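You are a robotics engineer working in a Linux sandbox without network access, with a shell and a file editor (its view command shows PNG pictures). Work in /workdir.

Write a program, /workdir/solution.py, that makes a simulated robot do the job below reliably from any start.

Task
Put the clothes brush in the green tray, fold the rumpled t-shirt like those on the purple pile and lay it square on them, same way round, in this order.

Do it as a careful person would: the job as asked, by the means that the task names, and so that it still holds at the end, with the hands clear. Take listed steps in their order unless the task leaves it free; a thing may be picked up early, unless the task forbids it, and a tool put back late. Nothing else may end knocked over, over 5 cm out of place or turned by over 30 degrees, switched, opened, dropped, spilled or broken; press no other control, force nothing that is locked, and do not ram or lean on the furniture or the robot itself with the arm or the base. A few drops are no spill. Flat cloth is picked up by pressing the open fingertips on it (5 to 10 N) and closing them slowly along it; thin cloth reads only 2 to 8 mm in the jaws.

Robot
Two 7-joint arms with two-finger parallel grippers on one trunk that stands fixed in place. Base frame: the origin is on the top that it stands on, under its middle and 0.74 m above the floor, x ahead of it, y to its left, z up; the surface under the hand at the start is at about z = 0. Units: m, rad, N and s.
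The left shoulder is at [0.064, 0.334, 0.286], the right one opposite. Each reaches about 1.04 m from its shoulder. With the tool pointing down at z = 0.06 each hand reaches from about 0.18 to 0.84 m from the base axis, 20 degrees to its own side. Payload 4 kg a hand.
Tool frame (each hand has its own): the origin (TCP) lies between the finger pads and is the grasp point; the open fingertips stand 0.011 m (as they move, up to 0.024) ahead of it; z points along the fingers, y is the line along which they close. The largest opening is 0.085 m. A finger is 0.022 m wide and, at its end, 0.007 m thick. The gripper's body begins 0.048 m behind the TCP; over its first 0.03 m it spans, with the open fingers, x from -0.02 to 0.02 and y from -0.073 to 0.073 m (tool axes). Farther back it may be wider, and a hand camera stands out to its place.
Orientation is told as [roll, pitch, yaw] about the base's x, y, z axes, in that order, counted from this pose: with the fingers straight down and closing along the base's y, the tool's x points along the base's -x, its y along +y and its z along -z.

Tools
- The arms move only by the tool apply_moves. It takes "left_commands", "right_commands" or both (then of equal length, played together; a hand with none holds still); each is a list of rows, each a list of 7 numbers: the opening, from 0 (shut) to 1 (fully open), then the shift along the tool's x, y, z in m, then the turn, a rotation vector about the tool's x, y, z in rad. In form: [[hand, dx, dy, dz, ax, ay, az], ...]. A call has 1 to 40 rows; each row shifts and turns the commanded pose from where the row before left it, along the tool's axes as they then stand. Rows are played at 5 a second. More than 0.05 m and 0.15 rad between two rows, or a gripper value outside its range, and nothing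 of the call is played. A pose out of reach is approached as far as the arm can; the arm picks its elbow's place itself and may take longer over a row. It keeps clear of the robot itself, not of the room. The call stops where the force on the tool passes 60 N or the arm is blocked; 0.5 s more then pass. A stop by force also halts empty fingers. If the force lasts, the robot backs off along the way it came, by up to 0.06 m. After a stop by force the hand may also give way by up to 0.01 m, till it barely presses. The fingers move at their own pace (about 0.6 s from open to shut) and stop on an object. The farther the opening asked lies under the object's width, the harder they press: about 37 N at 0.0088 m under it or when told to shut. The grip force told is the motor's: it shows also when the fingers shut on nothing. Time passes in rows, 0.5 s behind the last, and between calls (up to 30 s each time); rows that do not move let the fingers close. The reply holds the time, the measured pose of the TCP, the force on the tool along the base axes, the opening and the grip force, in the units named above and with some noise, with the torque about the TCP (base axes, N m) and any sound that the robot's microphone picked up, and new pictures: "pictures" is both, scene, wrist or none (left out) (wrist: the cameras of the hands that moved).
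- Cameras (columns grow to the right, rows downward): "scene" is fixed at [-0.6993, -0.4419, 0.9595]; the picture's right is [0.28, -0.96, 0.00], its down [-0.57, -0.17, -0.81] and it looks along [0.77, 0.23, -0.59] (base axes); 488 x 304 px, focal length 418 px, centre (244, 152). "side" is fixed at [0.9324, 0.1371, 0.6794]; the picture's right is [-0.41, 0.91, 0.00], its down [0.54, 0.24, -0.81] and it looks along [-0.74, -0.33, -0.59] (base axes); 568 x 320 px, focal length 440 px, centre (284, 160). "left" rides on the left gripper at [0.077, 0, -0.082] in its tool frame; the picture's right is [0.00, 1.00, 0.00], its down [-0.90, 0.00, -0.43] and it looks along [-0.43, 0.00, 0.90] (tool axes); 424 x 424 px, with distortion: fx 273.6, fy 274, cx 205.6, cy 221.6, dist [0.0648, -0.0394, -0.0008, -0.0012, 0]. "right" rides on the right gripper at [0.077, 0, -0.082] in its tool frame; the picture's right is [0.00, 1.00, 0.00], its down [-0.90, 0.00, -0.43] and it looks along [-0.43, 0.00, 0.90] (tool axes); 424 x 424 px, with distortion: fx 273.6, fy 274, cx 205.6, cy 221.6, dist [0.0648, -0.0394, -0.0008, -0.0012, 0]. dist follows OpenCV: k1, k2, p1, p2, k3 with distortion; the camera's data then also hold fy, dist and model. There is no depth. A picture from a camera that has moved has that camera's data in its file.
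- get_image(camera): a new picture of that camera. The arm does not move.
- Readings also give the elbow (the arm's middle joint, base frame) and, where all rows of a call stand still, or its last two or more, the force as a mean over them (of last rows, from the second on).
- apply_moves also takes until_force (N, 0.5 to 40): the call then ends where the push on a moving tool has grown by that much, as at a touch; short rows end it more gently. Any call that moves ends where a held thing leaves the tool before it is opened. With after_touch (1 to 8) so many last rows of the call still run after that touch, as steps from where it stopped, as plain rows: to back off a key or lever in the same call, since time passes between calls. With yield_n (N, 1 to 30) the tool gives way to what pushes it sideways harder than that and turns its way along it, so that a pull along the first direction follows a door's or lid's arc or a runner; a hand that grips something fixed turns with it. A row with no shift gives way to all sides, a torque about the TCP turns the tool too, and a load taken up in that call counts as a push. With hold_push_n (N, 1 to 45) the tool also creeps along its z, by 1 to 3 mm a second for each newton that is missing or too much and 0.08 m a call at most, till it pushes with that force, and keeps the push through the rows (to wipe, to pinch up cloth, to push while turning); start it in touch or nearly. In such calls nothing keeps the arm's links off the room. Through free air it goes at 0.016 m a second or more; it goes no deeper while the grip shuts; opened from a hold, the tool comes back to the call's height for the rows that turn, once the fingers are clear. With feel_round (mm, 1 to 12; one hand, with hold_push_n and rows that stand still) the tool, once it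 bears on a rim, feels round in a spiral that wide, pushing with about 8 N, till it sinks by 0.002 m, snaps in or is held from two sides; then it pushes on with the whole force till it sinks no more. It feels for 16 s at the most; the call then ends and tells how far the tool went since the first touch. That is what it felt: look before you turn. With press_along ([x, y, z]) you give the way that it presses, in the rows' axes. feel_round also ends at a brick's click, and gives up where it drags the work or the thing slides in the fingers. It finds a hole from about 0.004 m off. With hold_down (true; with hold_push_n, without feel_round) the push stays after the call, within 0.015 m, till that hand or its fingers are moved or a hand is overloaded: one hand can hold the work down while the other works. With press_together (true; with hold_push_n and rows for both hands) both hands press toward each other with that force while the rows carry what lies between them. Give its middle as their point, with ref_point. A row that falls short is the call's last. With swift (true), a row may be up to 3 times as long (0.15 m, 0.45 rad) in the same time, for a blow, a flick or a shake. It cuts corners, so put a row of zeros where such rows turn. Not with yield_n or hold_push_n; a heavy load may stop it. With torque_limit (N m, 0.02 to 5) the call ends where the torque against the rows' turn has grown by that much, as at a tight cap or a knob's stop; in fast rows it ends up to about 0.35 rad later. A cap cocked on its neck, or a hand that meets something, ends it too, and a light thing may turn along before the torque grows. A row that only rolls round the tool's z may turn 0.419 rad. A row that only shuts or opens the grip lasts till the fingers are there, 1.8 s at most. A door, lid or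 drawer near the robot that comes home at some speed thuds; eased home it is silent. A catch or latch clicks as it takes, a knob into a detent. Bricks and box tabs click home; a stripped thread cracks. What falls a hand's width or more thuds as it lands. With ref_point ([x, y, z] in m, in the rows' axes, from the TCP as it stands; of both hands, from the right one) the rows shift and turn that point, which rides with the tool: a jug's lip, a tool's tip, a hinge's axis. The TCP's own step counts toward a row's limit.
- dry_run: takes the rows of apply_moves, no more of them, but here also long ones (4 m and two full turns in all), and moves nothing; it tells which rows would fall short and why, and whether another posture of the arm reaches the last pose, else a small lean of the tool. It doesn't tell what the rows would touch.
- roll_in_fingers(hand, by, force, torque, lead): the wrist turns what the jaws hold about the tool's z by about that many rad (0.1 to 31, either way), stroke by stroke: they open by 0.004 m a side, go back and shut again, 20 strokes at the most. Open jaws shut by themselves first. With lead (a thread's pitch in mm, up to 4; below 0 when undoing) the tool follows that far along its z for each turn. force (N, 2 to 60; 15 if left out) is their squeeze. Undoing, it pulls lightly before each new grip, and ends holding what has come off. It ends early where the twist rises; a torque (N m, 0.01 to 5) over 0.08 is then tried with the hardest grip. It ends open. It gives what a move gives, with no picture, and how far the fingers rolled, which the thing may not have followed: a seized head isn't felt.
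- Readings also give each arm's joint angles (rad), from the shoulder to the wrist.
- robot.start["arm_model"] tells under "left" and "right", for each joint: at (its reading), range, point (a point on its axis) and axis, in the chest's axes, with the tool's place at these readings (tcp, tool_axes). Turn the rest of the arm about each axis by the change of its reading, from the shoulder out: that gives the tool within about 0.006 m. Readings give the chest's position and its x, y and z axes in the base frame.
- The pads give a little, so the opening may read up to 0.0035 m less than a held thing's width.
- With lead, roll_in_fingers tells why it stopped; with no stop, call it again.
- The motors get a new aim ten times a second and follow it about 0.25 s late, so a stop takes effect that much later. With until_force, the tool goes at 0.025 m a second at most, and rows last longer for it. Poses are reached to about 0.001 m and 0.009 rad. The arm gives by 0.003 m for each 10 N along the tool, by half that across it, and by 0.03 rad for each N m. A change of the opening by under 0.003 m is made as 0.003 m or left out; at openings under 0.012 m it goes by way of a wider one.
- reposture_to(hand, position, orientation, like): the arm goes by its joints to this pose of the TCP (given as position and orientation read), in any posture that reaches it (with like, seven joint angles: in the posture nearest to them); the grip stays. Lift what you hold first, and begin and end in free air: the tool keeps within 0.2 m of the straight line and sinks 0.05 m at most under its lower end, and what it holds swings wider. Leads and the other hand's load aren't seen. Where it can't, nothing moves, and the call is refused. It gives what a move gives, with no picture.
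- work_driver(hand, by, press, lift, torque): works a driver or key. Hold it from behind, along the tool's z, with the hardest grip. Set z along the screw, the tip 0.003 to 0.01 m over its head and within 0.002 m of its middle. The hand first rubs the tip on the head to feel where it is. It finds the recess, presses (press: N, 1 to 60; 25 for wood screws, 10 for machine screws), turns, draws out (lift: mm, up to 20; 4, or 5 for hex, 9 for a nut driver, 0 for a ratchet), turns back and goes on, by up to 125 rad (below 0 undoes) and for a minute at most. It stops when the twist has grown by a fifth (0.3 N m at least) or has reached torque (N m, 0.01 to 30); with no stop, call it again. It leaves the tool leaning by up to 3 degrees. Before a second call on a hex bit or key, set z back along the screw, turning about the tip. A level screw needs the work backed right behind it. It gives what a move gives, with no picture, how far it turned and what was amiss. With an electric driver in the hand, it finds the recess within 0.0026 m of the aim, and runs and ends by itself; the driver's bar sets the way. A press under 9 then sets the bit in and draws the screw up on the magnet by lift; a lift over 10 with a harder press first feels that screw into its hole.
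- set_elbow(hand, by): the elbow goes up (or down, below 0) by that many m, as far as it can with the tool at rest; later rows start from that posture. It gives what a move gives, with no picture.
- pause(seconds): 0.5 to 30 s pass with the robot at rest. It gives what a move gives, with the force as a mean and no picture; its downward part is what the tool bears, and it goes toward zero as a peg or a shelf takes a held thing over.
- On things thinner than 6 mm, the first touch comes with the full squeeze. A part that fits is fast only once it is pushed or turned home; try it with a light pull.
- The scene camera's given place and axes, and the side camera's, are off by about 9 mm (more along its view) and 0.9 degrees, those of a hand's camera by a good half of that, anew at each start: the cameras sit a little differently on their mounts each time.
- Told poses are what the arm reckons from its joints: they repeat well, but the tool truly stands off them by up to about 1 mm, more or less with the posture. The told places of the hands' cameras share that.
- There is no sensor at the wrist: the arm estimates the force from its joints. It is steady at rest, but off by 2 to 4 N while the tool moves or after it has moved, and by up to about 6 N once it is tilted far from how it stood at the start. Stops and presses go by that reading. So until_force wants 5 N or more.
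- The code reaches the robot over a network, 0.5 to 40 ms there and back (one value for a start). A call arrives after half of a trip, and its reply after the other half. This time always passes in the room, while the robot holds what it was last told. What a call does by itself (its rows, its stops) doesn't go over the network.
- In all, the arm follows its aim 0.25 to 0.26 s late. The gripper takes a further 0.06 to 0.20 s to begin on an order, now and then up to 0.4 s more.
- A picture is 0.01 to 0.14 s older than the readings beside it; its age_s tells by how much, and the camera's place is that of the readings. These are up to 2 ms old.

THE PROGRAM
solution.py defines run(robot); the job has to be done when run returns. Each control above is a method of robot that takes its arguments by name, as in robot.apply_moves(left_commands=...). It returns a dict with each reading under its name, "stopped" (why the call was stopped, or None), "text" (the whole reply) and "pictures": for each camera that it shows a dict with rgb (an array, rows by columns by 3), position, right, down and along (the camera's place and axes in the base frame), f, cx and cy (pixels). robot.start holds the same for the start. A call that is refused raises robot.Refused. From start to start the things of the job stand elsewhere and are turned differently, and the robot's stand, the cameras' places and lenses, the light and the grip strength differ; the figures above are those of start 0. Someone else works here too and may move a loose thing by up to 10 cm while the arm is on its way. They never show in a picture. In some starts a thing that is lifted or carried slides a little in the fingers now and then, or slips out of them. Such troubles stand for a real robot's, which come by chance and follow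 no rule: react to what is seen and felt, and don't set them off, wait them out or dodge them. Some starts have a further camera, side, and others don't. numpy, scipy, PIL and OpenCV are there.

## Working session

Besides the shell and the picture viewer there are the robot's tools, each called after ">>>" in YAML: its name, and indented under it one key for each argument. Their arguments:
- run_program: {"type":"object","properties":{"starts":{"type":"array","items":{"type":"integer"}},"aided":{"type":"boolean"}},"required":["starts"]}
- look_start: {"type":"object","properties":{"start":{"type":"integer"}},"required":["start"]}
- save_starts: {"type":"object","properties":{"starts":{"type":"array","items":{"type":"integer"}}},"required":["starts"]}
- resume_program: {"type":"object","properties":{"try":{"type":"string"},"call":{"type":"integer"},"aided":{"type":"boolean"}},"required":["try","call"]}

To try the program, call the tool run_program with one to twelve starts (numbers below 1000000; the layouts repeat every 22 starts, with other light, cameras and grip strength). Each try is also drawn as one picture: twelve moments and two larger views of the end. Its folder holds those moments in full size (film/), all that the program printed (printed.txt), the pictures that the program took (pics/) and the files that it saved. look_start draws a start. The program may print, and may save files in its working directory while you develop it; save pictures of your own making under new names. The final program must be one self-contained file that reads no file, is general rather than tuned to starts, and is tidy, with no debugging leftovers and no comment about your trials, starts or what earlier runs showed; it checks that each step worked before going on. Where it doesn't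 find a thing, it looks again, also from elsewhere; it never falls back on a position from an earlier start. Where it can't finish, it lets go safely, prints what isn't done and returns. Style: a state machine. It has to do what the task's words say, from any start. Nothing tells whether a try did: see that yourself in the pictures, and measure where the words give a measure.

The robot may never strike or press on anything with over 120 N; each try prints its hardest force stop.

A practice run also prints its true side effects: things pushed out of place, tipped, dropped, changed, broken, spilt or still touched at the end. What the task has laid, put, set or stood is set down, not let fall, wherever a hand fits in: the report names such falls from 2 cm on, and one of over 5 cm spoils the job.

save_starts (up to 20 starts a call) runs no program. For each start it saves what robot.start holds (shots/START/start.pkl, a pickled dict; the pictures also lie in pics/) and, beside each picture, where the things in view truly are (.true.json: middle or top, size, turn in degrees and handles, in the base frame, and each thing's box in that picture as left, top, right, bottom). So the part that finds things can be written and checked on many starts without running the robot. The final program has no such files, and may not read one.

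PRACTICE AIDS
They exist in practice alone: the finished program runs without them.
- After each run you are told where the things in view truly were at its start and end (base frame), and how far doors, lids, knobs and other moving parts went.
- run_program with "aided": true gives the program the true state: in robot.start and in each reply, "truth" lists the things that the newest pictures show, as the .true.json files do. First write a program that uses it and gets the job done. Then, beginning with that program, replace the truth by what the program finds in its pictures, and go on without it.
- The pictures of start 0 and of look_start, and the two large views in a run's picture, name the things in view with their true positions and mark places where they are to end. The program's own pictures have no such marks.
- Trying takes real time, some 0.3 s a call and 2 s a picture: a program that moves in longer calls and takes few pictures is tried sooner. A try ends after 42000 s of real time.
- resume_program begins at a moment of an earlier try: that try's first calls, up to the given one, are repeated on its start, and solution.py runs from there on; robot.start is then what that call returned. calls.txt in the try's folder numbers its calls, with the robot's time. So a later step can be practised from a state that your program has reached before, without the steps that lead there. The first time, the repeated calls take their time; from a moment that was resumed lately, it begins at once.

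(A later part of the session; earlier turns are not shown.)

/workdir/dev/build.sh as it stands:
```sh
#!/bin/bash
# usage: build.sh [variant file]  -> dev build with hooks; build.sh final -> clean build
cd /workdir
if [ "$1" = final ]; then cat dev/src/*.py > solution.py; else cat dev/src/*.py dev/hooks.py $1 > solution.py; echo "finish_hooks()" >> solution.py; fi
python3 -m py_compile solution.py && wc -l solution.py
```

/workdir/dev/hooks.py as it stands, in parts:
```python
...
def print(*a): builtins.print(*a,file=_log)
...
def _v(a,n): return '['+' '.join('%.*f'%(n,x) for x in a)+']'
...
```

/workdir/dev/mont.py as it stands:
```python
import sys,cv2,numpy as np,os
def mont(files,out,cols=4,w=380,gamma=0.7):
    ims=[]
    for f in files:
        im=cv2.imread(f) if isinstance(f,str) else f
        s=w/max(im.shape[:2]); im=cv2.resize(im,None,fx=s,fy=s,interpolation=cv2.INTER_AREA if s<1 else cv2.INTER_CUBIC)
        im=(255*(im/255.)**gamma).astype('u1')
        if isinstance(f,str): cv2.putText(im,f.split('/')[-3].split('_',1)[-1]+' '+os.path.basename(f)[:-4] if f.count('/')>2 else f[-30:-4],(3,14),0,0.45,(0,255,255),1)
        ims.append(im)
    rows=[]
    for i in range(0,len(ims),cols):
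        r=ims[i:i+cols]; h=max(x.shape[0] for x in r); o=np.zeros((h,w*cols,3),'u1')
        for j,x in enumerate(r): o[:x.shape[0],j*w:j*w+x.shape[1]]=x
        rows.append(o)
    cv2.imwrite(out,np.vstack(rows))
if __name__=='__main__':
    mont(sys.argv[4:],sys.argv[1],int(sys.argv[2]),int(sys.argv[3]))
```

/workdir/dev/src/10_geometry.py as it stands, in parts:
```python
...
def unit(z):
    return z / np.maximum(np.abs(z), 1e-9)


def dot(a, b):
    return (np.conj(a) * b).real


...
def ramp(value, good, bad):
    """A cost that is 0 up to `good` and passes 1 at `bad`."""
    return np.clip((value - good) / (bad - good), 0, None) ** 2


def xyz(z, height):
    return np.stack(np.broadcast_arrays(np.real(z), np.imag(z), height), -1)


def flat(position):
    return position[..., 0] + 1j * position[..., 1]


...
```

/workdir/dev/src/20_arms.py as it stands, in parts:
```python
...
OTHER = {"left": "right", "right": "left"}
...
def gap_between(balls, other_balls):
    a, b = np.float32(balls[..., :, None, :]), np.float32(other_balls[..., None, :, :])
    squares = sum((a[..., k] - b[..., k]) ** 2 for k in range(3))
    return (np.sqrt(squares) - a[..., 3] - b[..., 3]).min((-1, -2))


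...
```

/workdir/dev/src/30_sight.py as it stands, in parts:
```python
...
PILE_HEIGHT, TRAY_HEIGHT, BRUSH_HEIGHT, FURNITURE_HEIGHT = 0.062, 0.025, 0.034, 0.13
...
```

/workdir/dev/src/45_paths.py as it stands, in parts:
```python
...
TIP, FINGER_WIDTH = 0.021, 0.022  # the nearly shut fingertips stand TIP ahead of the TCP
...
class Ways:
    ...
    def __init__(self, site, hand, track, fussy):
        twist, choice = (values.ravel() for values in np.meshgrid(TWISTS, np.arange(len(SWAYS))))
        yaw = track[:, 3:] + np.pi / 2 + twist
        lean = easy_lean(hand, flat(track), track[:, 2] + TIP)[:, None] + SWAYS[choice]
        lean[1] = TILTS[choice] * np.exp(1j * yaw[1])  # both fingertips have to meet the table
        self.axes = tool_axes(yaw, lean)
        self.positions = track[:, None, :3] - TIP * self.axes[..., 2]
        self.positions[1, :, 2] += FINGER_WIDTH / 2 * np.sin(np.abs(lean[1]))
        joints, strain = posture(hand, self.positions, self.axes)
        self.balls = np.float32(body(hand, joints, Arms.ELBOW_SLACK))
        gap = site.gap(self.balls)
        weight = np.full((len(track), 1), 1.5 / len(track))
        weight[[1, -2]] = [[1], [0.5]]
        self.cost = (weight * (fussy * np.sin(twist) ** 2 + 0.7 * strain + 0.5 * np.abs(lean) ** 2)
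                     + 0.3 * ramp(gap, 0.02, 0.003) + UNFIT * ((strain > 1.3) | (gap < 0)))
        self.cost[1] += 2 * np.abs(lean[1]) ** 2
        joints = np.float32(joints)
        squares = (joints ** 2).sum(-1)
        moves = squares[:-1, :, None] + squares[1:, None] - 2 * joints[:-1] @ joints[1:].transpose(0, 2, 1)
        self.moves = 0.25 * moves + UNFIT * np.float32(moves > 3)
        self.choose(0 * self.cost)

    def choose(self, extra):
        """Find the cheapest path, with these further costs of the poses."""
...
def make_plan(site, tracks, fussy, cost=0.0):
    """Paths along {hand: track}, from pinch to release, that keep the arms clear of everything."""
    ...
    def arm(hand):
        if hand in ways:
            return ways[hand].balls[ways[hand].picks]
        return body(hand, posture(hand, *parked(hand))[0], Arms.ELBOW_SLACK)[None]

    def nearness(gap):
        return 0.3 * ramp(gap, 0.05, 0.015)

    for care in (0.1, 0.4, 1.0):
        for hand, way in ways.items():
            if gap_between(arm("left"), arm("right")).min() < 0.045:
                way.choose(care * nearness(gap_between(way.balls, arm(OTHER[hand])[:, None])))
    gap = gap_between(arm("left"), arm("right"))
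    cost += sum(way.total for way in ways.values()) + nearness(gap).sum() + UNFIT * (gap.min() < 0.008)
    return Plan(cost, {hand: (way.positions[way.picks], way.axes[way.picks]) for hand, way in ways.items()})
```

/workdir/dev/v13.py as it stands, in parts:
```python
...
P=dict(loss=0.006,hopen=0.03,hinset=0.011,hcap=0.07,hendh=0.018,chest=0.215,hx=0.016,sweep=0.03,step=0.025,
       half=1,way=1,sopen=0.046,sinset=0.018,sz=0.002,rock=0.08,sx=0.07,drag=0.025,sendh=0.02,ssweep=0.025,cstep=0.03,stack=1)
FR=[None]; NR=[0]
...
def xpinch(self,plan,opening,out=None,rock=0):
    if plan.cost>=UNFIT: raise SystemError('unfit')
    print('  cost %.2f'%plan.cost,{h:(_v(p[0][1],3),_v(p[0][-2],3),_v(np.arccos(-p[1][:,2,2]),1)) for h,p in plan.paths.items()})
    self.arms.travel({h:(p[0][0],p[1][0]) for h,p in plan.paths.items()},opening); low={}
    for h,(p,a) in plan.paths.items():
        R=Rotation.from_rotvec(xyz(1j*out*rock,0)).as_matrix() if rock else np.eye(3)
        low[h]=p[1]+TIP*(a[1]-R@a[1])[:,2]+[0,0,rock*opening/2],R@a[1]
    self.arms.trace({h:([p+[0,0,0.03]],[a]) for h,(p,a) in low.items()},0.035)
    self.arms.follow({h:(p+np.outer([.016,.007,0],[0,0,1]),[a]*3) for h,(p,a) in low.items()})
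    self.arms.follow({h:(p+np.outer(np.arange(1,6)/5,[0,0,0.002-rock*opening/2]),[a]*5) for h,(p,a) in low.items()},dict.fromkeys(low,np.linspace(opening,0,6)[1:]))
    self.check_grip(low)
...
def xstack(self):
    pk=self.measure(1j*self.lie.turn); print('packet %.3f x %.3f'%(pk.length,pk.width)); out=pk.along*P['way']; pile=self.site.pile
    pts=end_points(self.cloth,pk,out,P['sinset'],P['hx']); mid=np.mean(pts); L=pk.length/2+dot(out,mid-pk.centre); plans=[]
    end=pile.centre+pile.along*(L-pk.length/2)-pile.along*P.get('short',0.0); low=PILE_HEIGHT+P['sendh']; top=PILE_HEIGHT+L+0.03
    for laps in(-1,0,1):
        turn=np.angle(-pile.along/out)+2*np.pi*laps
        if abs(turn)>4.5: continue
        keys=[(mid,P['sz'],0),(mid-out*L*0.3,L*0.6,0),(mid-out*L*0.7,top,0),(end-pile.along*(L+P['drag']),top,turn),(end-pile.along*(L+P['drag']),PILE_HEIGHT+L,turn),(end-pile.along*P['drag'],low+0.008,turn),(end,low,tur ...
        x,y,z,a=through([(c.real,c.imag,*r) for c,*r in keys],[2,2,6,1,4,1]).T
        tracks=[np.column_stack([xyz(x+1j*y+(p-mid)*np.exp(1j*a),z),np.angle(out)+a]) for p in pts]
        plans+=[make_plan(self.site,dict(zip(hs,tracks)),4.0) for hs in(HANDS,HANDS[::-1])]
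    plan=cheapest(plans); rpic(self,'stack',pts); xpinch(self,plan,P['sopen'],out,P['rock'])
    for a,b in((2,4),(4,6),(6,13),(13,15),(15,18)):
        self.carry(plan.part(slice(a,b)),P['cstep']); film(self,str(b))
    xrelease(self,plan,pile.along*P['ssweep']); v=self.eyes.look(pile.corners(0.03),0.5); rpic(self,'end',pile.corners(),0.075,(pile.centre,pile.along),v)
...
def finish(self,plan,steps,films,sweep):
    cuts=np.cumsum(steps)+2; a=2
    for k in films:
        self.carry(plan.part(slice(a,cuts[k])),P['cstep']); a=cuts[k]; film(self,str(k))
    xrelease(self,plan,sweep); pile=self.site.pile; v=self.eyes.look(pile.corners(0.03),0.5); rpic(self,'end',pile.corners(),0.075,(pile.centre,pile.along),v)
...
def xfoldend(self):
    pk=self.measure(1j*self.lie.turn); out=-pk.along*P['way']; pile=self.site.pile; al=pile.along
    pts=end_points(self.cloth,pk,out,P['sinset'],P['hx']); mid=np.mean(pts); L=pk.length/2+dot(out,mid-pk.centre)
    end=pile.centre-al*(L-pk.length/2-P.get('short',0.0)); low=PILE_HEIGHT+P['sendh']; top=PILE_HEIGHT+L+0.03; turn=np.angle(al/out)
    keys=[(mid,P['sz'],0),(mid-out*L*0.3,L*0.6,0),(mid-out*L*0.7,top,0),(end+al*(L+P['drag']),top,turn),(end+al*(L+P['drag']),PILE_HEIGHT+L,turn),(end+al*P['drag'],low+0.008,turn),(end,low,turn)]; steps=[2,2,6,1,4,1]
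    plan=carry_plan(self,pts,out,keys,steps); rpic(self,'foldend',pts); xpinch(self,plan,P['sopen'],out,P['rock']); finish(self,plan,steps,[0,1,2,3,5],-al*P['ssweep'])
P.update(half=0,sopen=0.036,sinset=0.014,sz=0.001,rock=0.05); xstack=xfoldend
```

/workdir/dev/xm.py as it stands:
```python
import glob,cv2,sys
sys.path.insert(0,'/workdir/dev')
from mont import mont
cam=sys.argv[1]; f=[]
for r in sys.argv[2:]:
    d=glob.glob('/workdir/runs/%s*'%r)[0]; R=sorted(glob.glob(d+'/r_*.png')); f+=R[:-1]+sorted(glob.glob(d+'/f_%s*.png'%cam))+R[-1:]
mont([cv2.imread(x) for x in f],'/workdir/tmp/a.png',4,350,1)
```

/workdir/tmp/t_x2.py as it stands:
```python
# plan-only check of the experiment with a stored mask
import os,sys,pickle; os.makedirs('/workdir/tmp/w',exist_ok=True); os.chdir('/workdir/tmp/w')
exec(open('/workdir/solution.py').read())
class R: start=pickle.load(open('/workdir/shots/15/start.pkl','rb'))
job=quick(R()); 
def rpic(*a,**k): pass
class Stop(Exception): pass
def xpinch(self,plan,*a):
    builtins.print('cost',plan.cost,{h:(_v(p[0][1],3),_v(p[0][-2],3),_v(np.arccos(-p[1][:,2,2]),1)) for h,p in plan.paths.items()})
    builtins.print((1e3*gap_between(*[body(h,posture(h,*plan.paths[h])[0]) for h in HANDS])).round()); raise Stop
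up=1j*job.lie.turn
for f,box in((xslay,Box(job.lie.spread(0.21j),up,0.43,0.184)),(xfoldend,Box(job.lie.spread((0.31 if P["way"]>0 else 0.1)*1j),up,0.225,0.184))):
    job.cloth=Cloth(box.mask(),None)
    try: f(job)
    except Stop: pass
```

```bash
cd /workdir; python3 - <<'E'
import glob,re,collections
W=collections.defaultdict(list)
for f in sorted(glob.glob('runs/010*/log.txt')):
    L=[l for l in open(f).read().split('\n') if not l.startswith('      !')]; st=''; lean={}
    for i,l in enumerate(L):
        if l.startswith('=='): st=l.split()[1]
        m=re.match(r'  plan (\w)\w+ .* lean ([\d.]+)',l)
        if m: lean[m[1]]=m[2]
        pat=r'([lr]) \[\S+, \S+, (\S+)\] F\[\S+, \S+, (\S+)\] w([\d.]+)'
        if ' n5 ' in l and 'swift' not in l:
            g=re.findall(pat,l); p={x[0]:x for x in re.findall(pat,L[i-1])}; nx={x[0]:x for x in re.findall(pat,L[i+1])}
            for x in g:
                if float(x[1])<0.06 and float(x[3])<25 and x[0] in p and float(p[x[0]][3])>25: W[st].append('%s>%s(F%s l%s)'%(x[3],nx.get(x[0],'----')[3],p[x[0]][2],lean[x[0]][1:3]))
for k,v in W.items(): print(k,len(v),' '.join(v[:40]))
E
grep -h ": " runs/010*/log.txt | grep -v "^ " | sort | uniq -c | sort -rn | head
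```

```text
draw_out 40 6.8>6.8(F2 l.0) 4.0>4.0(F2 l.1) 6.4>6.0(F2 l.0) 4.0>4.0(F7 l.0) 3.6>3.6(F2 l.1) 3.9>3.9(F4 l.1) 7.5>7.2(F7 l.0) 7.5>4.8(F4 l.0) 7.2>3.9(F6 l.1) 7.2>6.9(F5 l.1) 3.3>3.3(F6 l.0) 8.3>7.5(F2 l.0) 5.6>4.1(F1 l.1) 6.0>6.0(F3 l.0) 2.0>2.0(F2 l.1) 2.4>2.4(F3 l.0) 4.3>4.1(F2 l.0) 3.6>3.6(F2 l.0) 5.9>5.5(F3 l.1) 2.7>2.7(F5 l.0) 3.9>3.5(F3 l.0) 8.6>4.7(F8 l.0) 4.8>4.8(F2 l.0) 3.2>3.2(F4 l.0) 3.2>3.2(F3 l.0) 3.2>3.2(F3 l.0) 4.8>4.8(F2 l.0) 4.0>4.0(F1 l.1) 6.3>5.9(F7 l.0) 3.3>3.3(F5 l.0) 3.6>3.6(F8 l.0) 3.6>3.6(F0 l.0) 3.5>3.5(F1 l.1) 6.7>4.3(F4 l.1) 4.1>3.5(F2 l.1) 3.5>3.5(F3 l.0) 8.1>7.6(F2 l.0) 6.5>4.1(F2 l.1) 4.1>4.1(F2 l.1) 3.2>3.2(F4 l.0)
open_strip 44 6.8>6.8(F1 l.1) 2.4>2.4(F5 l.0) 3.6>3.6(F-1 l.1) 4.0>4.0(F5 l.0) 7.2>6.0(F18 l.0) 7.6>7.2(F5 l.0) 4.4>3.6(F10 l.0) 3.2>3.2(F4 l.0) 3.2>3.2(F0 l.1) 3.2>3.2(F4 l.0) 7.5>6.9(F11 l.3) 3.3>3.3(F5 l.0) 3.3>3.3(F1 l.6) 5.1>5.1(F1 l.0) 2.4>2.4(F2 l.6) 3.9>3.9(F2 l.0) 6.5>3.9(F4 l.0) 7.3>7.3(F7 l.1) 2.4>2.4(F1 l.1) 6.9>6.4(F5 l.0) 2.4>2.4(F4 l.1) 7.6>4.3(F4 l.0) 2.4>2.4(F5 l.6) 5.2>3.6(F5 l.1) 2.8>2.8(F8 l.3) 4.1>4.1(F3 l.0) 3.5>3.5(F4 l.0) 8.2>7.4(F3 l.0) 7.4>6.6(F3 l.1) 3.5>3.5(F7 l.0) 3.2>2.8(F2 l.0) 3.6>3.6(F2 l.0) 2.8>2.8(F4 l.0) 2.8>2.8(F4 l.0) 3.6>3.6(F6 l.0) 6.9>5.0(F0 l.1) 3.3>3.3(F7 l.0) 5.6>5.6(F0 l.1) 8.0>3.2(F3 l.0) 3.6>3.6(F2 l.3)
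spread 80 4.0>4.0(F6 l.3) 3.6>3.6(F4 l.0) 3.2>3.2(F2 l.0) 3.2>2.8(F4 l.0) 6.4>6.0(F3 l.1) 3.6>3.6(F3 l.3) 3.2>3.2(F9 l.6) 3.6>3.6(F4 l.0) 3.6>3.6(F3 l.0) 3.2>3.2(F7 l.1) 3.2>3.2(F3 l.0) 4.4>4.4(F3 l.0) 3.6>3.6(F1 l.0) 3.2>3.2(F6 l.0) 7.5>2.3(F7 l.0) 3.6>3.6(F3 l.3) 6.5>3.6(F9 l.0) 3.6>3.6(F3 l.3) 5.7>5.2(F8 l.0) 5.7>5.2(F7 l.3) 7.5>6.8(F9 l.0) 3.6>3.6(F1 l.3) 3.6>3.1(F8 l.0) 6.5>3.6(F8 l.3) 6.0>5.7(F13 l.0) 6.5>3.9(F8 l.3) 7.3>6.8(F4 l.0) 6.8>4.4(F5 l.3) 5.2>5.2(F4 l.0) 3.9>3.9(F3 l.3) 8.1>7.5(F4 l.0) 6.0>6.0(F0 l.3) 8.3>8.1(F6 l.0) 3.9>3.9(F2 l.3) 3.5>3.5(F6 l.1) 3.1>3.1(F2 l.0) 3.5>3.1(F7 l.3) 2.7>2.7(F5 l.0) 4.0>4.0(F3 l.3) 3.6>3.6(F1 l.0)
fold_side 8 2.8>2.8(F5 l.0) 3.2>3.2(F4 l.0) 7.6>5.2(F2 l.0) 3.6>3.6(F3 l.0) 3.1>3.1(F8 l.4) 3.1>3.1(F3 l.0) 3.5>3.5(F4 l.1) 3.5>3.5(F5 l.0)
fold_half 2 2.0>2.0(F5 l.0) 8.6>3.5(F10 l.0)
stack 2 8.4>8.0(F6 l.0) 1.2>0.0(F3 l.0)
     28 inspect: a pose was out of reach
     14 survey: the brush was not found
     10 letting go: a pose was out of reach
     10 inspect: stopped in row 2 (left hand): the arm was blocked; the commanded pose is now the measured one
     10 inspect: stopped in row 2 (left hand): the arm was blocked (upper arm on something outside); the commanded pose is now the measured one
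      9 open_strip: a pose was out of reach
      9 Not done: fold the t-shirt; lay it on the pile
      4 place_brush: a pose was out of reach
      3 take_brush: the brush was not found
      3 spread: a pose was out of reach
```

```bash
cd /workdir; (cat dev/x2.py; echo "P.update(half=0,sopen=0.044,sinset=0.02,sz=0.001,rock=0.0,hx=0.018); xstack=xfoldend") > dev/v13.py; dev/build.sh dev/v13.py
```

```text
1820 solution.py
```

>>> resume_program:
  try: "015_start81"
  call: 177

```text
start 81: the program ran to its end; ended at 378 s after 19 calls; force stops 0; side effects: ww tee is still touched; picture: runs/017_start81/film.png
truly, at the start (base frame, m): clothes brush middle [0.678, 0.387, 0.079], turned 50.0 degrees; green tray top [0.209, -0.172, 0.004], turned 51.0 degrees; small t-shirt middle [0.348, 0.197, 0.026], its own corners (two of the hem, then the upper outer ends) [[0.342, 0.215, 0.001], [0.316, 0.154, 0.001], [0.299, 0.115, 0.005], [0.368, 0.294, 0.001]], the middle of its top edge [0.255, 0.129, 0.001], 24% lying open; folded school t-shirt middle [0.687, 0.389, 0.052], turned 38.0 degrees; folded school t-shirt middle [0.694, 0.399, 0.031], turned 39.0 degrees; green tray middle [0.209, -0.172, 0.013], turned 51.0 degrees; folded school t-shirt middle [0.688, 0.401, 0.01], turned 36.0 degrees
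truly, at the end (base frame, m): clothes brush middle [0.212, -0.171, 0.021], turned 51.0 degrees; green tray top [0.209, -0.172, 0.004], turned 51.0 degrees; small t-shirt middle [0.594, 0.526, 0.154], its own corners (two of the hem, then the upper outer ends) [[0.56, 0.543, 0.034], [0.551, 0.521, 0.107], [0.601, 0.48, 0.135], [0.652, 0.576, 0.001]], the middle of its top edge [0.562, 0.463, 0.079], 12% lying open; folded school t-shirt middle [0.687, 0.389, 0.052], turned 38.0 degrees; folded school t-shirt middle [0.694, 0.399, 0.031], turned 39.0 degrees; folded school t-shirt middle [0.688, 0.401, 0.01], turned 36.0 degrees
```

```bash
cd /workdir; (cat dev/x2.py; echo "P.update(half=0,hopen=0.044,hinset=0.024,hx=0.018); xstack=xslay") > dev/v13.py; dev/build.sh dev/v13.py
```

```text
1820 solution.py
```

>>> resume_program:
  try: "012_start81"
  call: 158

```text
start 81: the program ran to its end; ended at 363 s after 33 calls; force stops 0; side effects: none; picture: runs/018_start81/film.png
truly, at the start (base frame, m): clothes brush middle [0.678, 0.387, 0.079], turned 50.0 degrees; green tray top [0.209, -0.172, 0.004], turned 51.0 degrees; small t-shirt middle [0.348, 0.197, 0.026], its own corners (two of the hem, then the upper outer ends) [[0.342, 0.215, 0.001], [0.316, 0.154, 0.001], [0.299, 0.115, 0.005], [0.368, 0.294, 0.001]], the middle of its top edge [0.255, 0.129, 0.001], 24% lying open; folded school t-shirt middle [0.687, 0.389, 0.052], turned 38.0 degrees; folded school t-shirt middle [0.694, 0.399, 0.031], turned 39.0 degrees; green tray middle [0.209, -0.172, 0.013], turned 51.0 degrees; folded school t-shirt middle [0.688, 0.401, 0.01], turned 36.0 degrees
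truly, at the end (base frame, m): clothes brush middle [0.212, -0.171, 0.021], turned 51.0 degrees; green tray top [0.209, -0.172, 0.004], turned 51.0 degrees; small t-shirt middle [0.672, 0.41, 0.074], its own corners (two of the hem, then the upper outer ends) [[0.578, 0.367, 0.002], [0.667, 0.524, 0.003], [0.691, 0.381, 0.083], [0.651, 0.421, 0.067]], the middle of its top edge [0.63, 0.472, 0.077], 28% lying open; folded school t-shirt middle [0.687, 0.389, 0.052], turned 38.0 degrees; folded school t-shirt middle [0.694, 0.399, 0.031], turned 39.0 degrees; folded school t-shirt middle [0.688, 0.401, 0.01], turned 36.0 degrees
```

```bash
cd /workdir; cut -c1-170 runs/01[78]*/log.txt | grep -v repost; python3 dev/xm.py side 017 018
```

```text
  pile (0.684,0.386) 128 tray (0.212,-0.170)
   t349.4 +0.7 r0 n1 l [0.313 0.208 0.559] F[4 2 2] w85.0 dq[0.0 -0.0 -0.0]  
shirt area 0.0377 box 0.218 x 0.189 print 0.0000 views 1 (0.453,0.293)
  cost 3.29 {'left': ('[0.355 0.258 0.024]', '[0.793 0.360 0.103]', '[0.0 0.2 0.4 0.7 0.7 0.7 0.4 0.2 0.2 0.2 0.2 0.1 0.0 0.0 0.1 0.1 0.1 0.2 0.4]'), 'right': ('[0.478 0.
   t361.8 +1.7 r1 n1 l [0.320 0.278 0.132] F[1 1 2] w43.7 dq[-0.0 0.0 -0.0] r [0.508 0.158 0.132] F[-0 1 1] w44.1 dq[-0.0 0.0 -0.0]  
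   t363.6 +1.8 r7 n3 l [0.355 0.258 0.054] F[1 1 2] w43.7 dq[-0.0 0.0 -0.0] r [0.478 0.179 0.054] F[-0 1 0] w44.1 dq[-0.0 0.0 -0.0]  
   t364.8 +1.2 r12 n3 l [0.355 0.259 0.029] F[-1 3 16] w44.9 dq[-0.0 0.0 -0.0] r [0.479 0.180 0.028] F[-0 -1 7] w44.5 dq[-0.0 0.0 -0.0]  
   t367.2 +2.4 r41 n5 l [0.356 0.258 0.032] F[1 1 14] w8.6 dq[0.0 0.0 -0.0] r [0.478 0.181 0.030] F[0 0 5] w9.0 dq[-0.0 0.0 -0.0]  
   t372.2 +5.0 r82 n22 l [0.373 0.319 0.134] F[10 -6 3] w7.0 dq[-0.2 0.3 -0.0] r [0.495 0.233 0.136] F[-8 6 -1] w8.2 dq[-0.0 0.0 -0.0] miss 9 
   t374.2 +2.0 r32 n7 l [0.410 0.386 0.303] F[11 -6 2] w7.0 dq[-0.3 0.4 -0.0] r [0.528 0.291 0.302] F[-11 8 -2] w8.2 dq[-0.0 0.0 -0.0]  
   t378.3 +4.1 r54 n24 l [0.579 0.514 0.306] F[2 1 1] w6.2 dq[-0.1 0.2 -0.1] r [0.534 0.356 0.302] F[-0 -0 2] w0.0 dq[-0.0 0.0 -0.0] miss 83 stopped in row 18 (right hand
setback stopped in row 18 (right hand): the held thing left the tool; the commanded pose is now the measured one
  pile (0.684,0.386) 128 tray (0.212,-0.170)
   t304.3 +0.7 r0 n1 l [0.313 0.208 0.559] F[5 -1 3] w84.6 dq[0.1 -0.0 -0.0]  
shirt area 0.0722 box 0.434 x 0.184 print 0.0000 views 1 (0.409,0.180)
  cost 5.17 {'right': ('[0.538 0.314 0.026]', '[0.567 0.398 0.098]', '[0.5 0.5 0.3 0.3 0.2 0.2 0.3 0.4 0.5 0.6 0.8 0.9 1.2 1.1 1.0 0.8 0.7 0.7 0.7 0.7 0.7 0.7 0.7]'), 'le
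   t320.9 +1.6 r1 n1 l [0.382 0.399 0.132] F[3 1 1] w44.1 dq[-0.0 0.0 -0.0] r [0.573 0.295 0.131] F[-1 0 0] w44.1 dq[-0.0 0.0 -0.0]  
   t322.3 +1.4 r1 n4 l [0.418 0.380 0.054] F[1 1 3] w44.1 dq[-0.0 0.0 -0.0] r [0.539 0.314 0.056] F[-1 -0 2] w44.1 dq[0.0 -0.0 0.0]  
   t323.4 +1.1 r6 n3 l [0.418 0.381 0.026] F[0 3 8] w44.1 dq[-0.0 0.0 -0.0] r [0.539 0.315 0.028] F[-1 -0 4] w44.5 dq[-0.0 -0.0 0.0]  
   t331.1 +7.7 r77 n5 l [0.418 0.379 0.028] F[1 -1 8] w9.0 dq[-0.0 0.0 -0.0] r [0.539 0.314 0.030] F[-1 -1 3] w3.1 dq[0.0 -0.0 0.0]  
   t334.4 +3.3 r31 n14 l [0.360 0.249 0.251] F[-0 0 0] w3.9 dq[0.1 -0.1 0.0] r [0.487 0.168 0.255] F[0 2 1] w3.1 dq[-0.1 0.4 -0.3]  
   t337.2 +2.8 r22 n10 l [0.310 0.143 0.484] F[2 1 2] w3.9 dq[0.2 -0.2 -0.0] r [0.434 0.062 0.488] F[-0 1 1] w3.1 dq[-0.1 0.3 -0.1]  
   t342.9 +5.7 r48 n25 l [0.669 0.507 0.486] F[3 0 2] w3.9 dq[0.1 -0.1 0.1] r [0.550 0.411 0.476] F[-3 0 -1] w2.7 dq[0.0 -0.1 0.1]  
   t345.8 +2.9 r23 n11 l [0.806 0.338 0.274] F[3 2 2] w3.9 dq[0.0 -0.1 0.1] r [0.686 0.245 0.269] F[-2 1 1] w2.7 dq[0.0 -0.1 0.1]  
   t348.3 +2.5 r27 n10 l [0.693 0.492 0.104] F[2 -1 3] w3.9 dq[0.1 -0.1 0.1] r [0.567 0.398 0.098] F[-1 -0 1] w2.7 dq[0.0 -0.1 0.2]  
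   t349.5 +1.2 r11 n1 l [0.692 0.492 0.103] F[1 2 0] w24.2 dq[0.1 -0.1 0.1] r [0.567 0.398 0.099] F[-2 1 2] w23.8 dq[0.0 -0.1 0.2]  
   t350.5 +1.0 r8 n2 l [0.676 0.512 0.107] F[3 1 3] w24.2 dq[0.1 -0.1 0.1] r [0.551 0.417 0.101] F[-1 -0 0] w24.2 dq[0.0 -0.1 0.2]  
   t351.7 +1.2 r8 n3 l [0.721 0.513 0.213] F[2 0 1] w24.2 dq[0.0 -0.1 0.1] r [0.536 0.376 0.210] F[-1 1 1] w24.2 dq[0.0 -0.1 0.1]  
   t362.5 +1.5 r1 n1 l [0.545 0.380 0.399] F[4 3 2] w85.0 dq[0.0 -0.0 0.0]  
```

View /workdir/tmp/a.png

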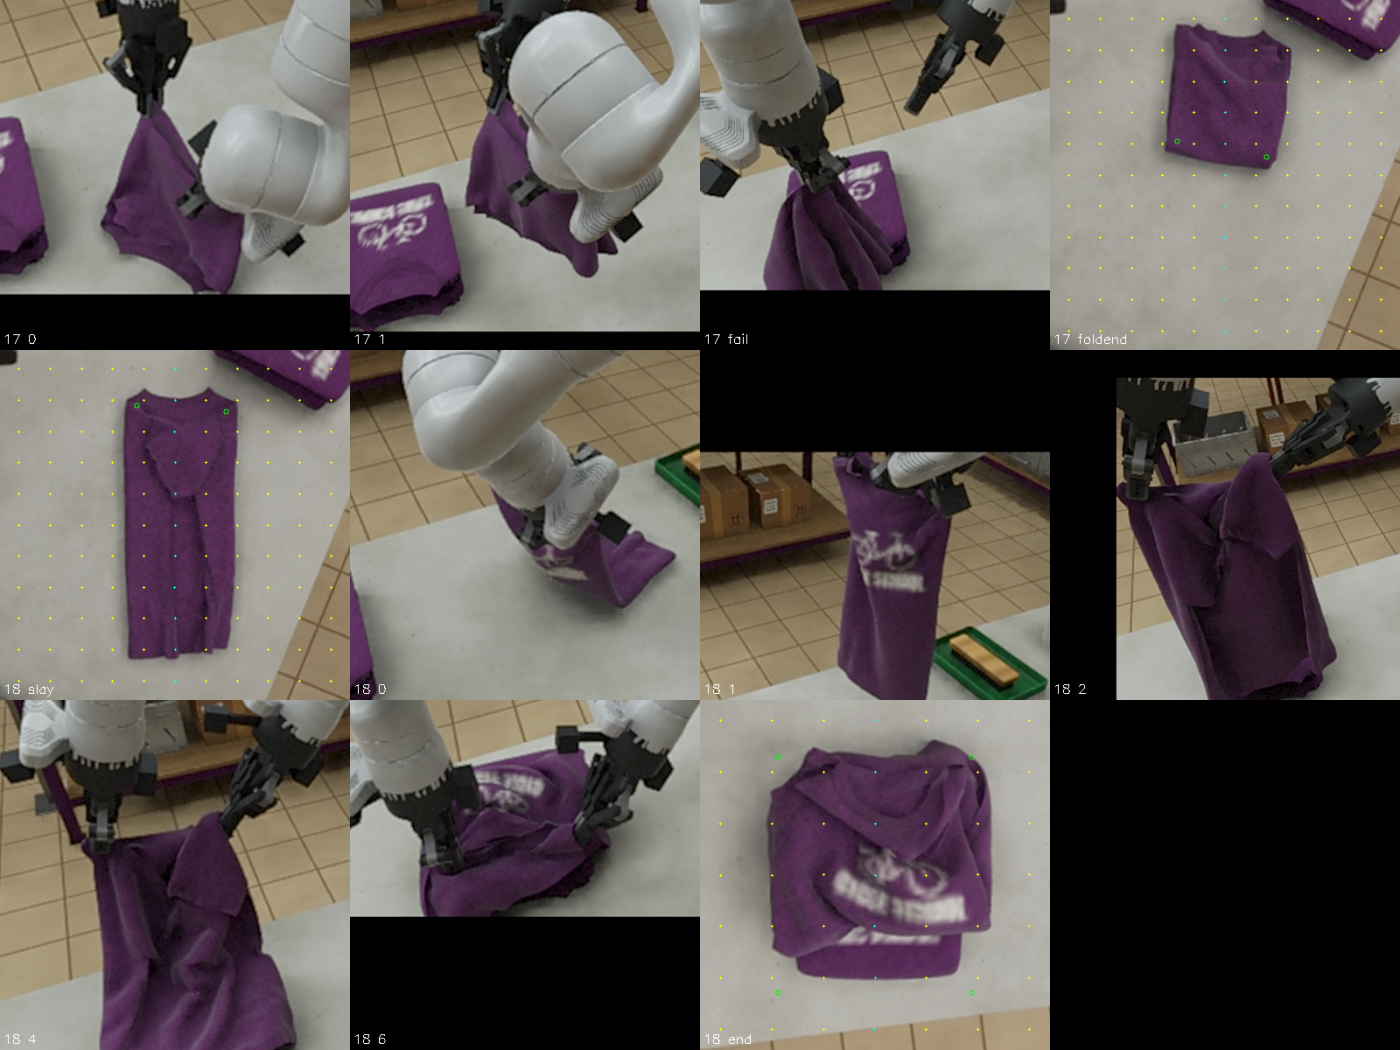

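```bash
cd /workdir
ls runs/015*/pics | head -20; python3 - <<'E'
import cv2,glob,numpy as np,sys
sys.path.insert(0,'/workdir/dev')
from mont import mont
a=sorted(glob.glob('/workdir/runs/015*/pics/*left.png'))
ims=[]
for f,(x,y) in((a[-2],(150,0)),(sorted(glob.glob('/workdir/runs/018*/pics/*left.png'))[-1],(90,20))):
    im=cv2.imread(f); ims.append(cv2.resize((255*(im[:280,50:400]/255.)**0.6).astype('u1'),None,fx=2.2,fy=2.2,interpolation=cv2.INTER_CUBIC))
cv2.imwrite('/workdir/tmp/a.png',np.hstack(ims))
E
```

```text
194_left.json
194_left.png
197_left.json
197_left.png
215_left.json
215_left.png
226_scene.json
226_scene.png
227_side.json
227_side.png
229_scene.json
229_scene.png
230_side.json
230_side.png
232_scene.json
232_scene.png
233_side.json
233_side.png
235_scene.json
235_scene.png
```

View /workdir/tmp/a.png

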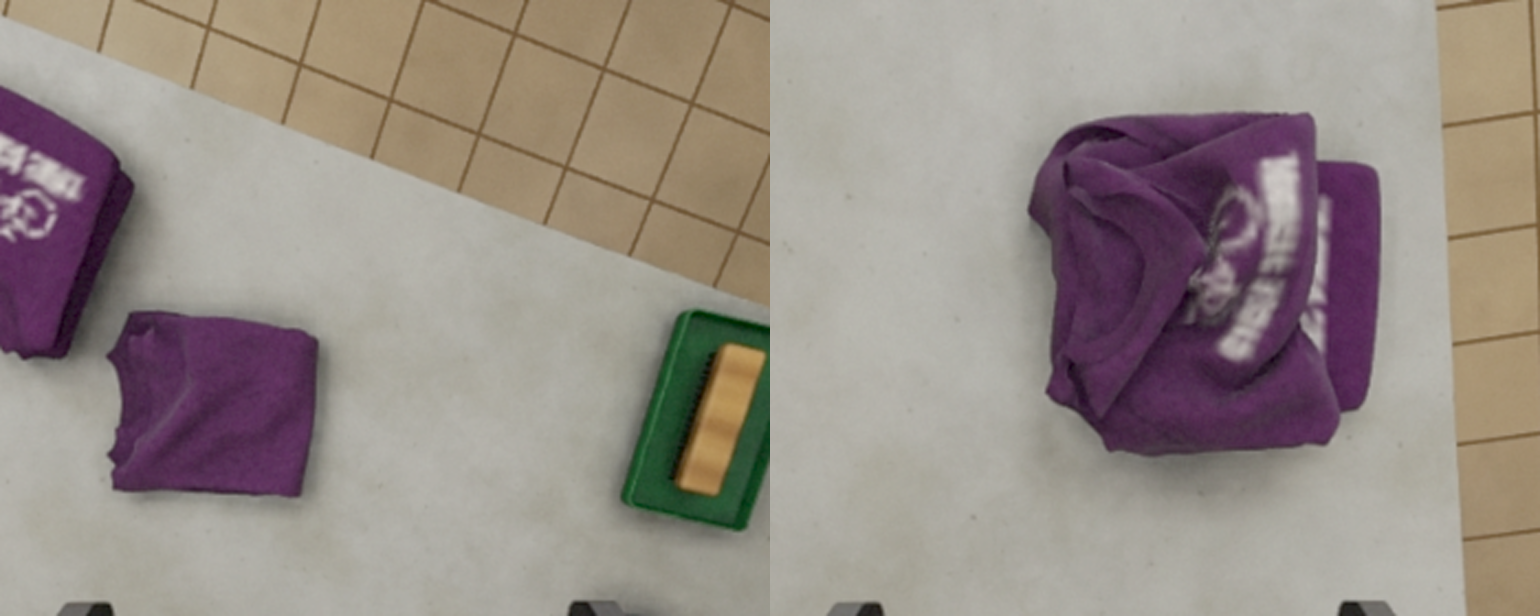

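```bash
cd /workdir; python3 - <<'E'
p='dev/src/45_paths.py'; s=open(p).read()
s=s.replace('''        self.positions = track[:, None, :3] - TIP * self.axes[..., 2]
        self.positions[1, :, 2] += FINGER_WIDTH / 2 * np.sin(np.abs(lean[1]))
''','''        self.positions = track[:, None, :3] + [0, 0, TIP / 2] - TIP / 2 * self.axes[..., 2]
        self.positions[1, :, 2] += (FINGER_WIDTH * np.sin(np.abs(lean[1])) + TIP * (np.cos(np.abs(lean[1])) - 1)) / 2
        self.sideways = dot(1j * np.exp(1j * track[:, 3:]), lean)
''')
s=s.replace('''    def nearness(gap):
        return 0.3 * ramp(gap, 0.05, 0.015)

    for care in (0.1, 0.4, 1.0):
        for hand, way in ways.items():
            if gap_between(arm("left"), arm("right")).min() < 0.045:
                way.choose(care * nearness(gap_between(way.balls, arm(OTHER[hand])[:, None])))
''','''    def nearness(gap):
        return 0.2 * ramp(gap, 0.04, 0.012)

    def wringing(hand):
        """The cost of splaying the tools otherwise than at the pinch, which strains the cloth between them."""
        way, other = ways[hand], ways[OTHER[hand]]
        splay = way.sideways - other.sideways[other.picks][:, None]
        cost = 0.15 * fussy * (splay - splay[way.picks][1]) ** 2
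        cost[[0, 1, -1]] = 0
        return cost

    for care in (0.1, 0.4, 1.0):
        for hand, way in ways.items():
            extra = nearness(gap_between(way.balls, arm(OTHER[hand])[:, None]))
            way.choose(care * (extra + wringing(hand) if len(ways) == 2 else extra))
''')
open(p,'w').write(s)
p='dev/x2.py'; s=open(p).read()
s=s.replace("tracks=[np.column_stack([xyz(x+1j*y+(p-mid)*np.exp(1j*a),z),np.angle(out)+a]) for p in pts]\n        plans+=[make_plan(self.site,dict(zip(hs,tracks)),fussy)","k=np.r_[1,np.full(len(x)-3,1-P['slack']/abs(pts[0]-pts[1])),1-P['slack']/2/abs(pts[0]-pts[1]),1]\n        tracks=[np.column_stack([xyz(x+1j*y+k*(p-mid)*np.exp(1j*a),z),np.angle(out)+a]) for p in pts]\n        plans+=[make_plan(self.site,dict(zip(hs,tracks)),fussy)")
s=s.replace("(end+al*(L+P['drag']),top,turn),(end+al*(L+P['drag']),PILE_HEIGHT+L,turn),(end+al*P['drag'],low+0.008,turn),(end,low,turn)]; steps=[2,2,6,1,4,1]","(end+al*(L+0.06),top,turn),(end+al*(L+0.04),PILE_HEIGHT+L-P['drag']+0.01,turn),(end+al*(L-0.02),PILE_HEIGHT+L-P['drag'],turn),(end+al*P['drag'],low+0.006,turn),(end,low,turn)]; steps=[2,2,6,1,1,3,2]")
s=s.replace("finish(self,plan,steps,[0,1,2,3,5],-al*P['ssweep'])","finish(self,plan,steps,[0,2,3,4,5,6],-al*P['ssweep'])")
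s=s.replace("cstep=0.03,","cstep=0.03,slack=0.008,")
s=s.replace("_v(np.arccos(-p[1][:,2,2]),1)) for h,p in plan.paths.items()})","_v(np.arccos(-p[1][:,2,2]),1)) for h,p in plan.paths.items()},'splay',_v(dot(unit(flat(plan.paths['left'][0]-plan.paths['right'][0])),flat(plan.paths['right'][1][:,:,2]-plan.paths['left'][1][:,:,2])),1))")
open(p,'w').write(s)
E
(cat dev/x2.py; echo "P.update(half=0,sopen=0.044,sinset=0.02,sz=0.001,rock=0.0,hx=0.018,drag=0.045,ssweep=0.0,sendh=0.022); xstack=xfoldend") > dev/v13.py; dev/build.sh dev/v13.py; sed -i 's/^    builtins.print((1e3/    builtins.print("splay",_v(dot(unit(flat(plan.paths["left"][0]-plan.paths["right"][0])),flat(plan.paths["right"][1][:,:,2]-plan.paths["left"][1][:,:,2])),1))\n    builtins.print((1e3/' tmp/t_x2.py; python3 tmp/t_x2.py
```

```text
1830 solution.py
cost 7.447558424691287 {'right': ('[0.546 0.349 0.026]', '[0.562 0.415 0.102]', '[0.6 0.6 0.3 0.3 0.5 0.5 0.6 0.7 0.8 0.9 0.8 1.0 1.2 1.2 1.0 0.8 0.8 0.7 0.7 0.7 0.8 0.8 0.8]'), 'left': ('[0.415 0.408 0.024]', '[0.674 0.512 0.104]', '[0.2 0.1 0.2 0.4 0.7 0.7 0.7 0.2 0.1 0.4 0.7 0.8 0.9 0.9 0.8 0.8 0.8 0.7 0.5 0.5 0.4 0.4 0.5]')}
splay [-0.1 -0.3 -0.2 -0.2 -0.3 -0.3 -0.2 -0.1 -0.0 0.2 0.3 0.3 0.1 0.1 0.0 -0.0 0.0 0.1 0.0 0.1 0.1 0.1 -0.0]
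[115.   8.  27.  36.  25.  36.  46.  52.  45.  45.  30.  39.  27.  31.
  33.  30.  20.  32.  39.  31.  39.  43.  77.]Traceback (most recent call last):
  File "/workdir/tmp/t_x2.py", line 15, in <module>
    try: f(job)
         ~^^^^^
  File "<string>", line 1828, in xfoldend
  File "/workdir/tmp/t_x2.py", line 9, in xpinch
    builtins.print('cost',plan.cost,{h:(_v(p[0][1],3),_v(p[0][-2],3),_v(np.arccos(-p[1][:,2,2]),1)) for h,p in plan.paths.items()})
                                                                                                               ^^^^^^^^^^^^^^^^
AttributeError: 'NoneType' object has no attribute 'items'
```

```bash
cd /workdir; python3 - <<'E'
p='dev/x2.py'; s=open(p).read()
s=s.replace("(end+al*(L+0.06),top,turn),(end+al*(L+0.04),PILE_HEIGHT+L-P['drag']+0.01,turn),(end+al*(L-0.02),PILE_HEIGHT+L-P['drag'],turn)","(end+al*(L+0.035),top,turn),(end+al*(L+0.035),PILE_HEIGHT+L-P['drag']+0.005,turn),(end+al*(L-0.02),PILE_HEIGHT+L-P['drag'],turn)")
open(p,'w').write(s)
E
(cat dev/x2.py; echo "P.update(half=0,sopen=0.044,sinset=0.02,sz=0.001,rock=0.0,hx=0.018,drag=0.045,ssweep=0.0,sendh=0.022); xstack=xfoldend") > dev/v13.py; dev/build.sh dev/v13.py;  python3 tmp/t_x2.py | tail -4
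```

```text
1830 solution.py
cost 3.2493298279420726 {'left': ('[0.340 0.222 0.023]', '[0.795 0.359 0.103]', '[0.0 0.1 0.0 0.4 0.4 0.4 0.2 0.2 0.4 0.4 0.4 0.5 0.4 0.5 0.5 0.5 0.5 0.5 0.6 0.8]'), 'right': ('[0.478 0.165 0.024]', '[0.680 0.262 0.103]', '[0.2 0.2 0.2 0.2 0.3 0.5 0.6 0.6 0.7 0.7 0.8 1.0 0.9 0.8 0.7 0.7 0.6 0.6 0.6 0.5]')}
splay [0.2 0.1 0.2 0.2 0.2 0.0 0.1 0.1 0.2 0.3 0.4 0.3 0.4 0.3 0.5 0.4 0.3 0.3 0.3 0.1]
[88. 13. 52. 72. 82. 57. 69. 71. 55. 56. 41. 44. 43. 31. 70. 59. 51. 49.
 47. 86.]
```

>>> resume_program:
  try: "015_start81"
  call: 177

```text
start 81: the program ran to its end; ended at 384 s after 22 calls; force stops 0; side effects: ww tee is still touched; picture: runs/019_start81/film.png
truly, at the start (base frame, m): clothes brush middle [0.678, 0.387, 0.079], turned 50.0 degrees; green tray top [0.209, -0.172, 0.004], turned 51.0 degrees; small t-shirt middle [0.348, 0.197, 0.026], its own corners (two of the hem, then the upper outer ends) [[0.342, 0.215, 0.001], [0.316, 0.154, 0.001], [0.299, 0.115, 0.005], [0.368, 0.294, 0.001]], the middle of its top edge [0.255, 0.129, 0.001], 24% lying open; folded school t-shirt middle [0.687, 0.389, 0.052], turned 38.0 degrees; folded school t-shirt middle [0.694, 0.399, 0.031], turned 39.0 degrees; green tray middle [0.209, -0.172, 0.013], turned 51.0 degrees; folded school t-shirt middle [0.688, 0.401, 0.01], turned 36.0 degrees
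truly, at the end (base frame, m): clothes brush middle [0.212, -0.171, 0.021], turned 51.0 degrees; green tray top [0.209, -0.172, 0.004], turned 51.0 degrees; small t-shirt middle [0.656, 0.47, 0.154], its own corners (two of the hem, then the upper outer ends) [[0.654, 0.387, 0.121], [0.75, 0.532, 0.11], [0.69, 0.477, 0.084], [0.661, 0.473, 0.065]], the middle of its top edge [0.621, 0.486, 0.035], 14% lying open; folded school t-shirt middle [0.687, 0.389, 0.052], turned 38.0 degrees; folded school t-shirt middle [0.694, 0.399, 0.031], turned 39.0 degrees; folded school t-shirt middle [0.688, 0.401, 0.01], turned 36.0 degrees
```

```bash
cd /workdir; cut -c1-170 runs/019*/log.txt | grep -v repost; python3 dev/xm.py side 019
```

```text
  pile (0.684,0.386) 128 tray (0.212,-0.170)
   t349.4 +0.7 r0 n1 l [0.313 0.208 0.559] F[4 2 2] w85.0 dq[0.0 -0.0 -0.0]  
shirt area 0.0376 box 0.218 x 0.187 print 0.0000 views 1 (0.453,0.293)
  cost 4.27 {'left': ('[0.353 0.259 0.024]', '[0.793 0.359 0.104]', '[0.0 0.2 0.4 0.7 0.7 0.7 0.4 0.4 0.7 0.4 0.4 0.5 0.4 0.5 0.5 0.3 0.3 0.3 0.4 0.6]'), 'right': ('[0.47
   t362.3 +1.1 r1 n1 l [0.319 0.279 0.132] F[3 1 3] w43.7 dq[-0.0 0.0 -0.0] r [0.506 0.160 0.132] F[0 -1 1] w44.1 dq[-0.0 -0.0 0.0]  
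   t363.6 +1.3 r4 n3 l [0.353 0.258 0.053] F[-0 2 1] w43.7 dq[0.0 0.0 -0.0] r [0.475 0.179 0.054] F[0 0 0] w44.1 dq[0.0 -0.0 0.0]  
   t364.7 +1.1 r10 n3 l [0.353 0.260 0.029] F[-0 4 16] w45.2 dq[-0.0 0.0 -0.0] r [0.476 0.181 0.028] F[-1 -0 9] w44.9 dq[0.0 -0.0 0.0]  
   t367.6 +2.9 r40 n5 l [0.355 0.259 0.031] F[-1 3 18] w9.0 dq[-0.0 0.0 -0.0] r [0.475 0.182 0.031] F[-0 -0 7] w8.6 dq[0.0 -0.0 0.0]  
   t372.1 +4.5 r59 n20 l [0.386 0.312 0.136] F[6 -4 2] w8.2 dq[-0.3 0.5 -0.2] r [0.490 0.237 0.137] F[-6 4 -0] w8.2 dq[0.0 -0.1 0.1]  
   t380.3 +8.2 r112 n38 l [0.639 0.533 0.300] F[-16 -6 0] w7.4 dq[-0.1 0.2 -0.1] r [0.556 0.447 0.304] F[15 7 2] w4.3 dq[-0.1 0.5 -0.6] miss 19 
   t381.8 +1.5 r25 n4 l [0.638 0.533 0.231] F[-21 -6 -0] w7.4 dq[-0.0 0.1 -0.1] r [0.543 0.450 0.237] F[22 10 1] w4.3 dq[-0.1 0.5 -0.6] miss 12 
   t383.5 +1.7 r30 n3 l [0.660 0.490 0.220] F[-6 -2 1] w7.4 dq[-0.1 0.1 -0.1] r [0.580 0.410 0.228] F[8 4 1] w4.3 dq[-0.1 0.5 -0.5] miss 24 stopped in row 3 (left hand): 
      ! stops so far: 1
setback stopped in row 3 (left hand): the arm was blocked; the commanded pose is now the measured one
```

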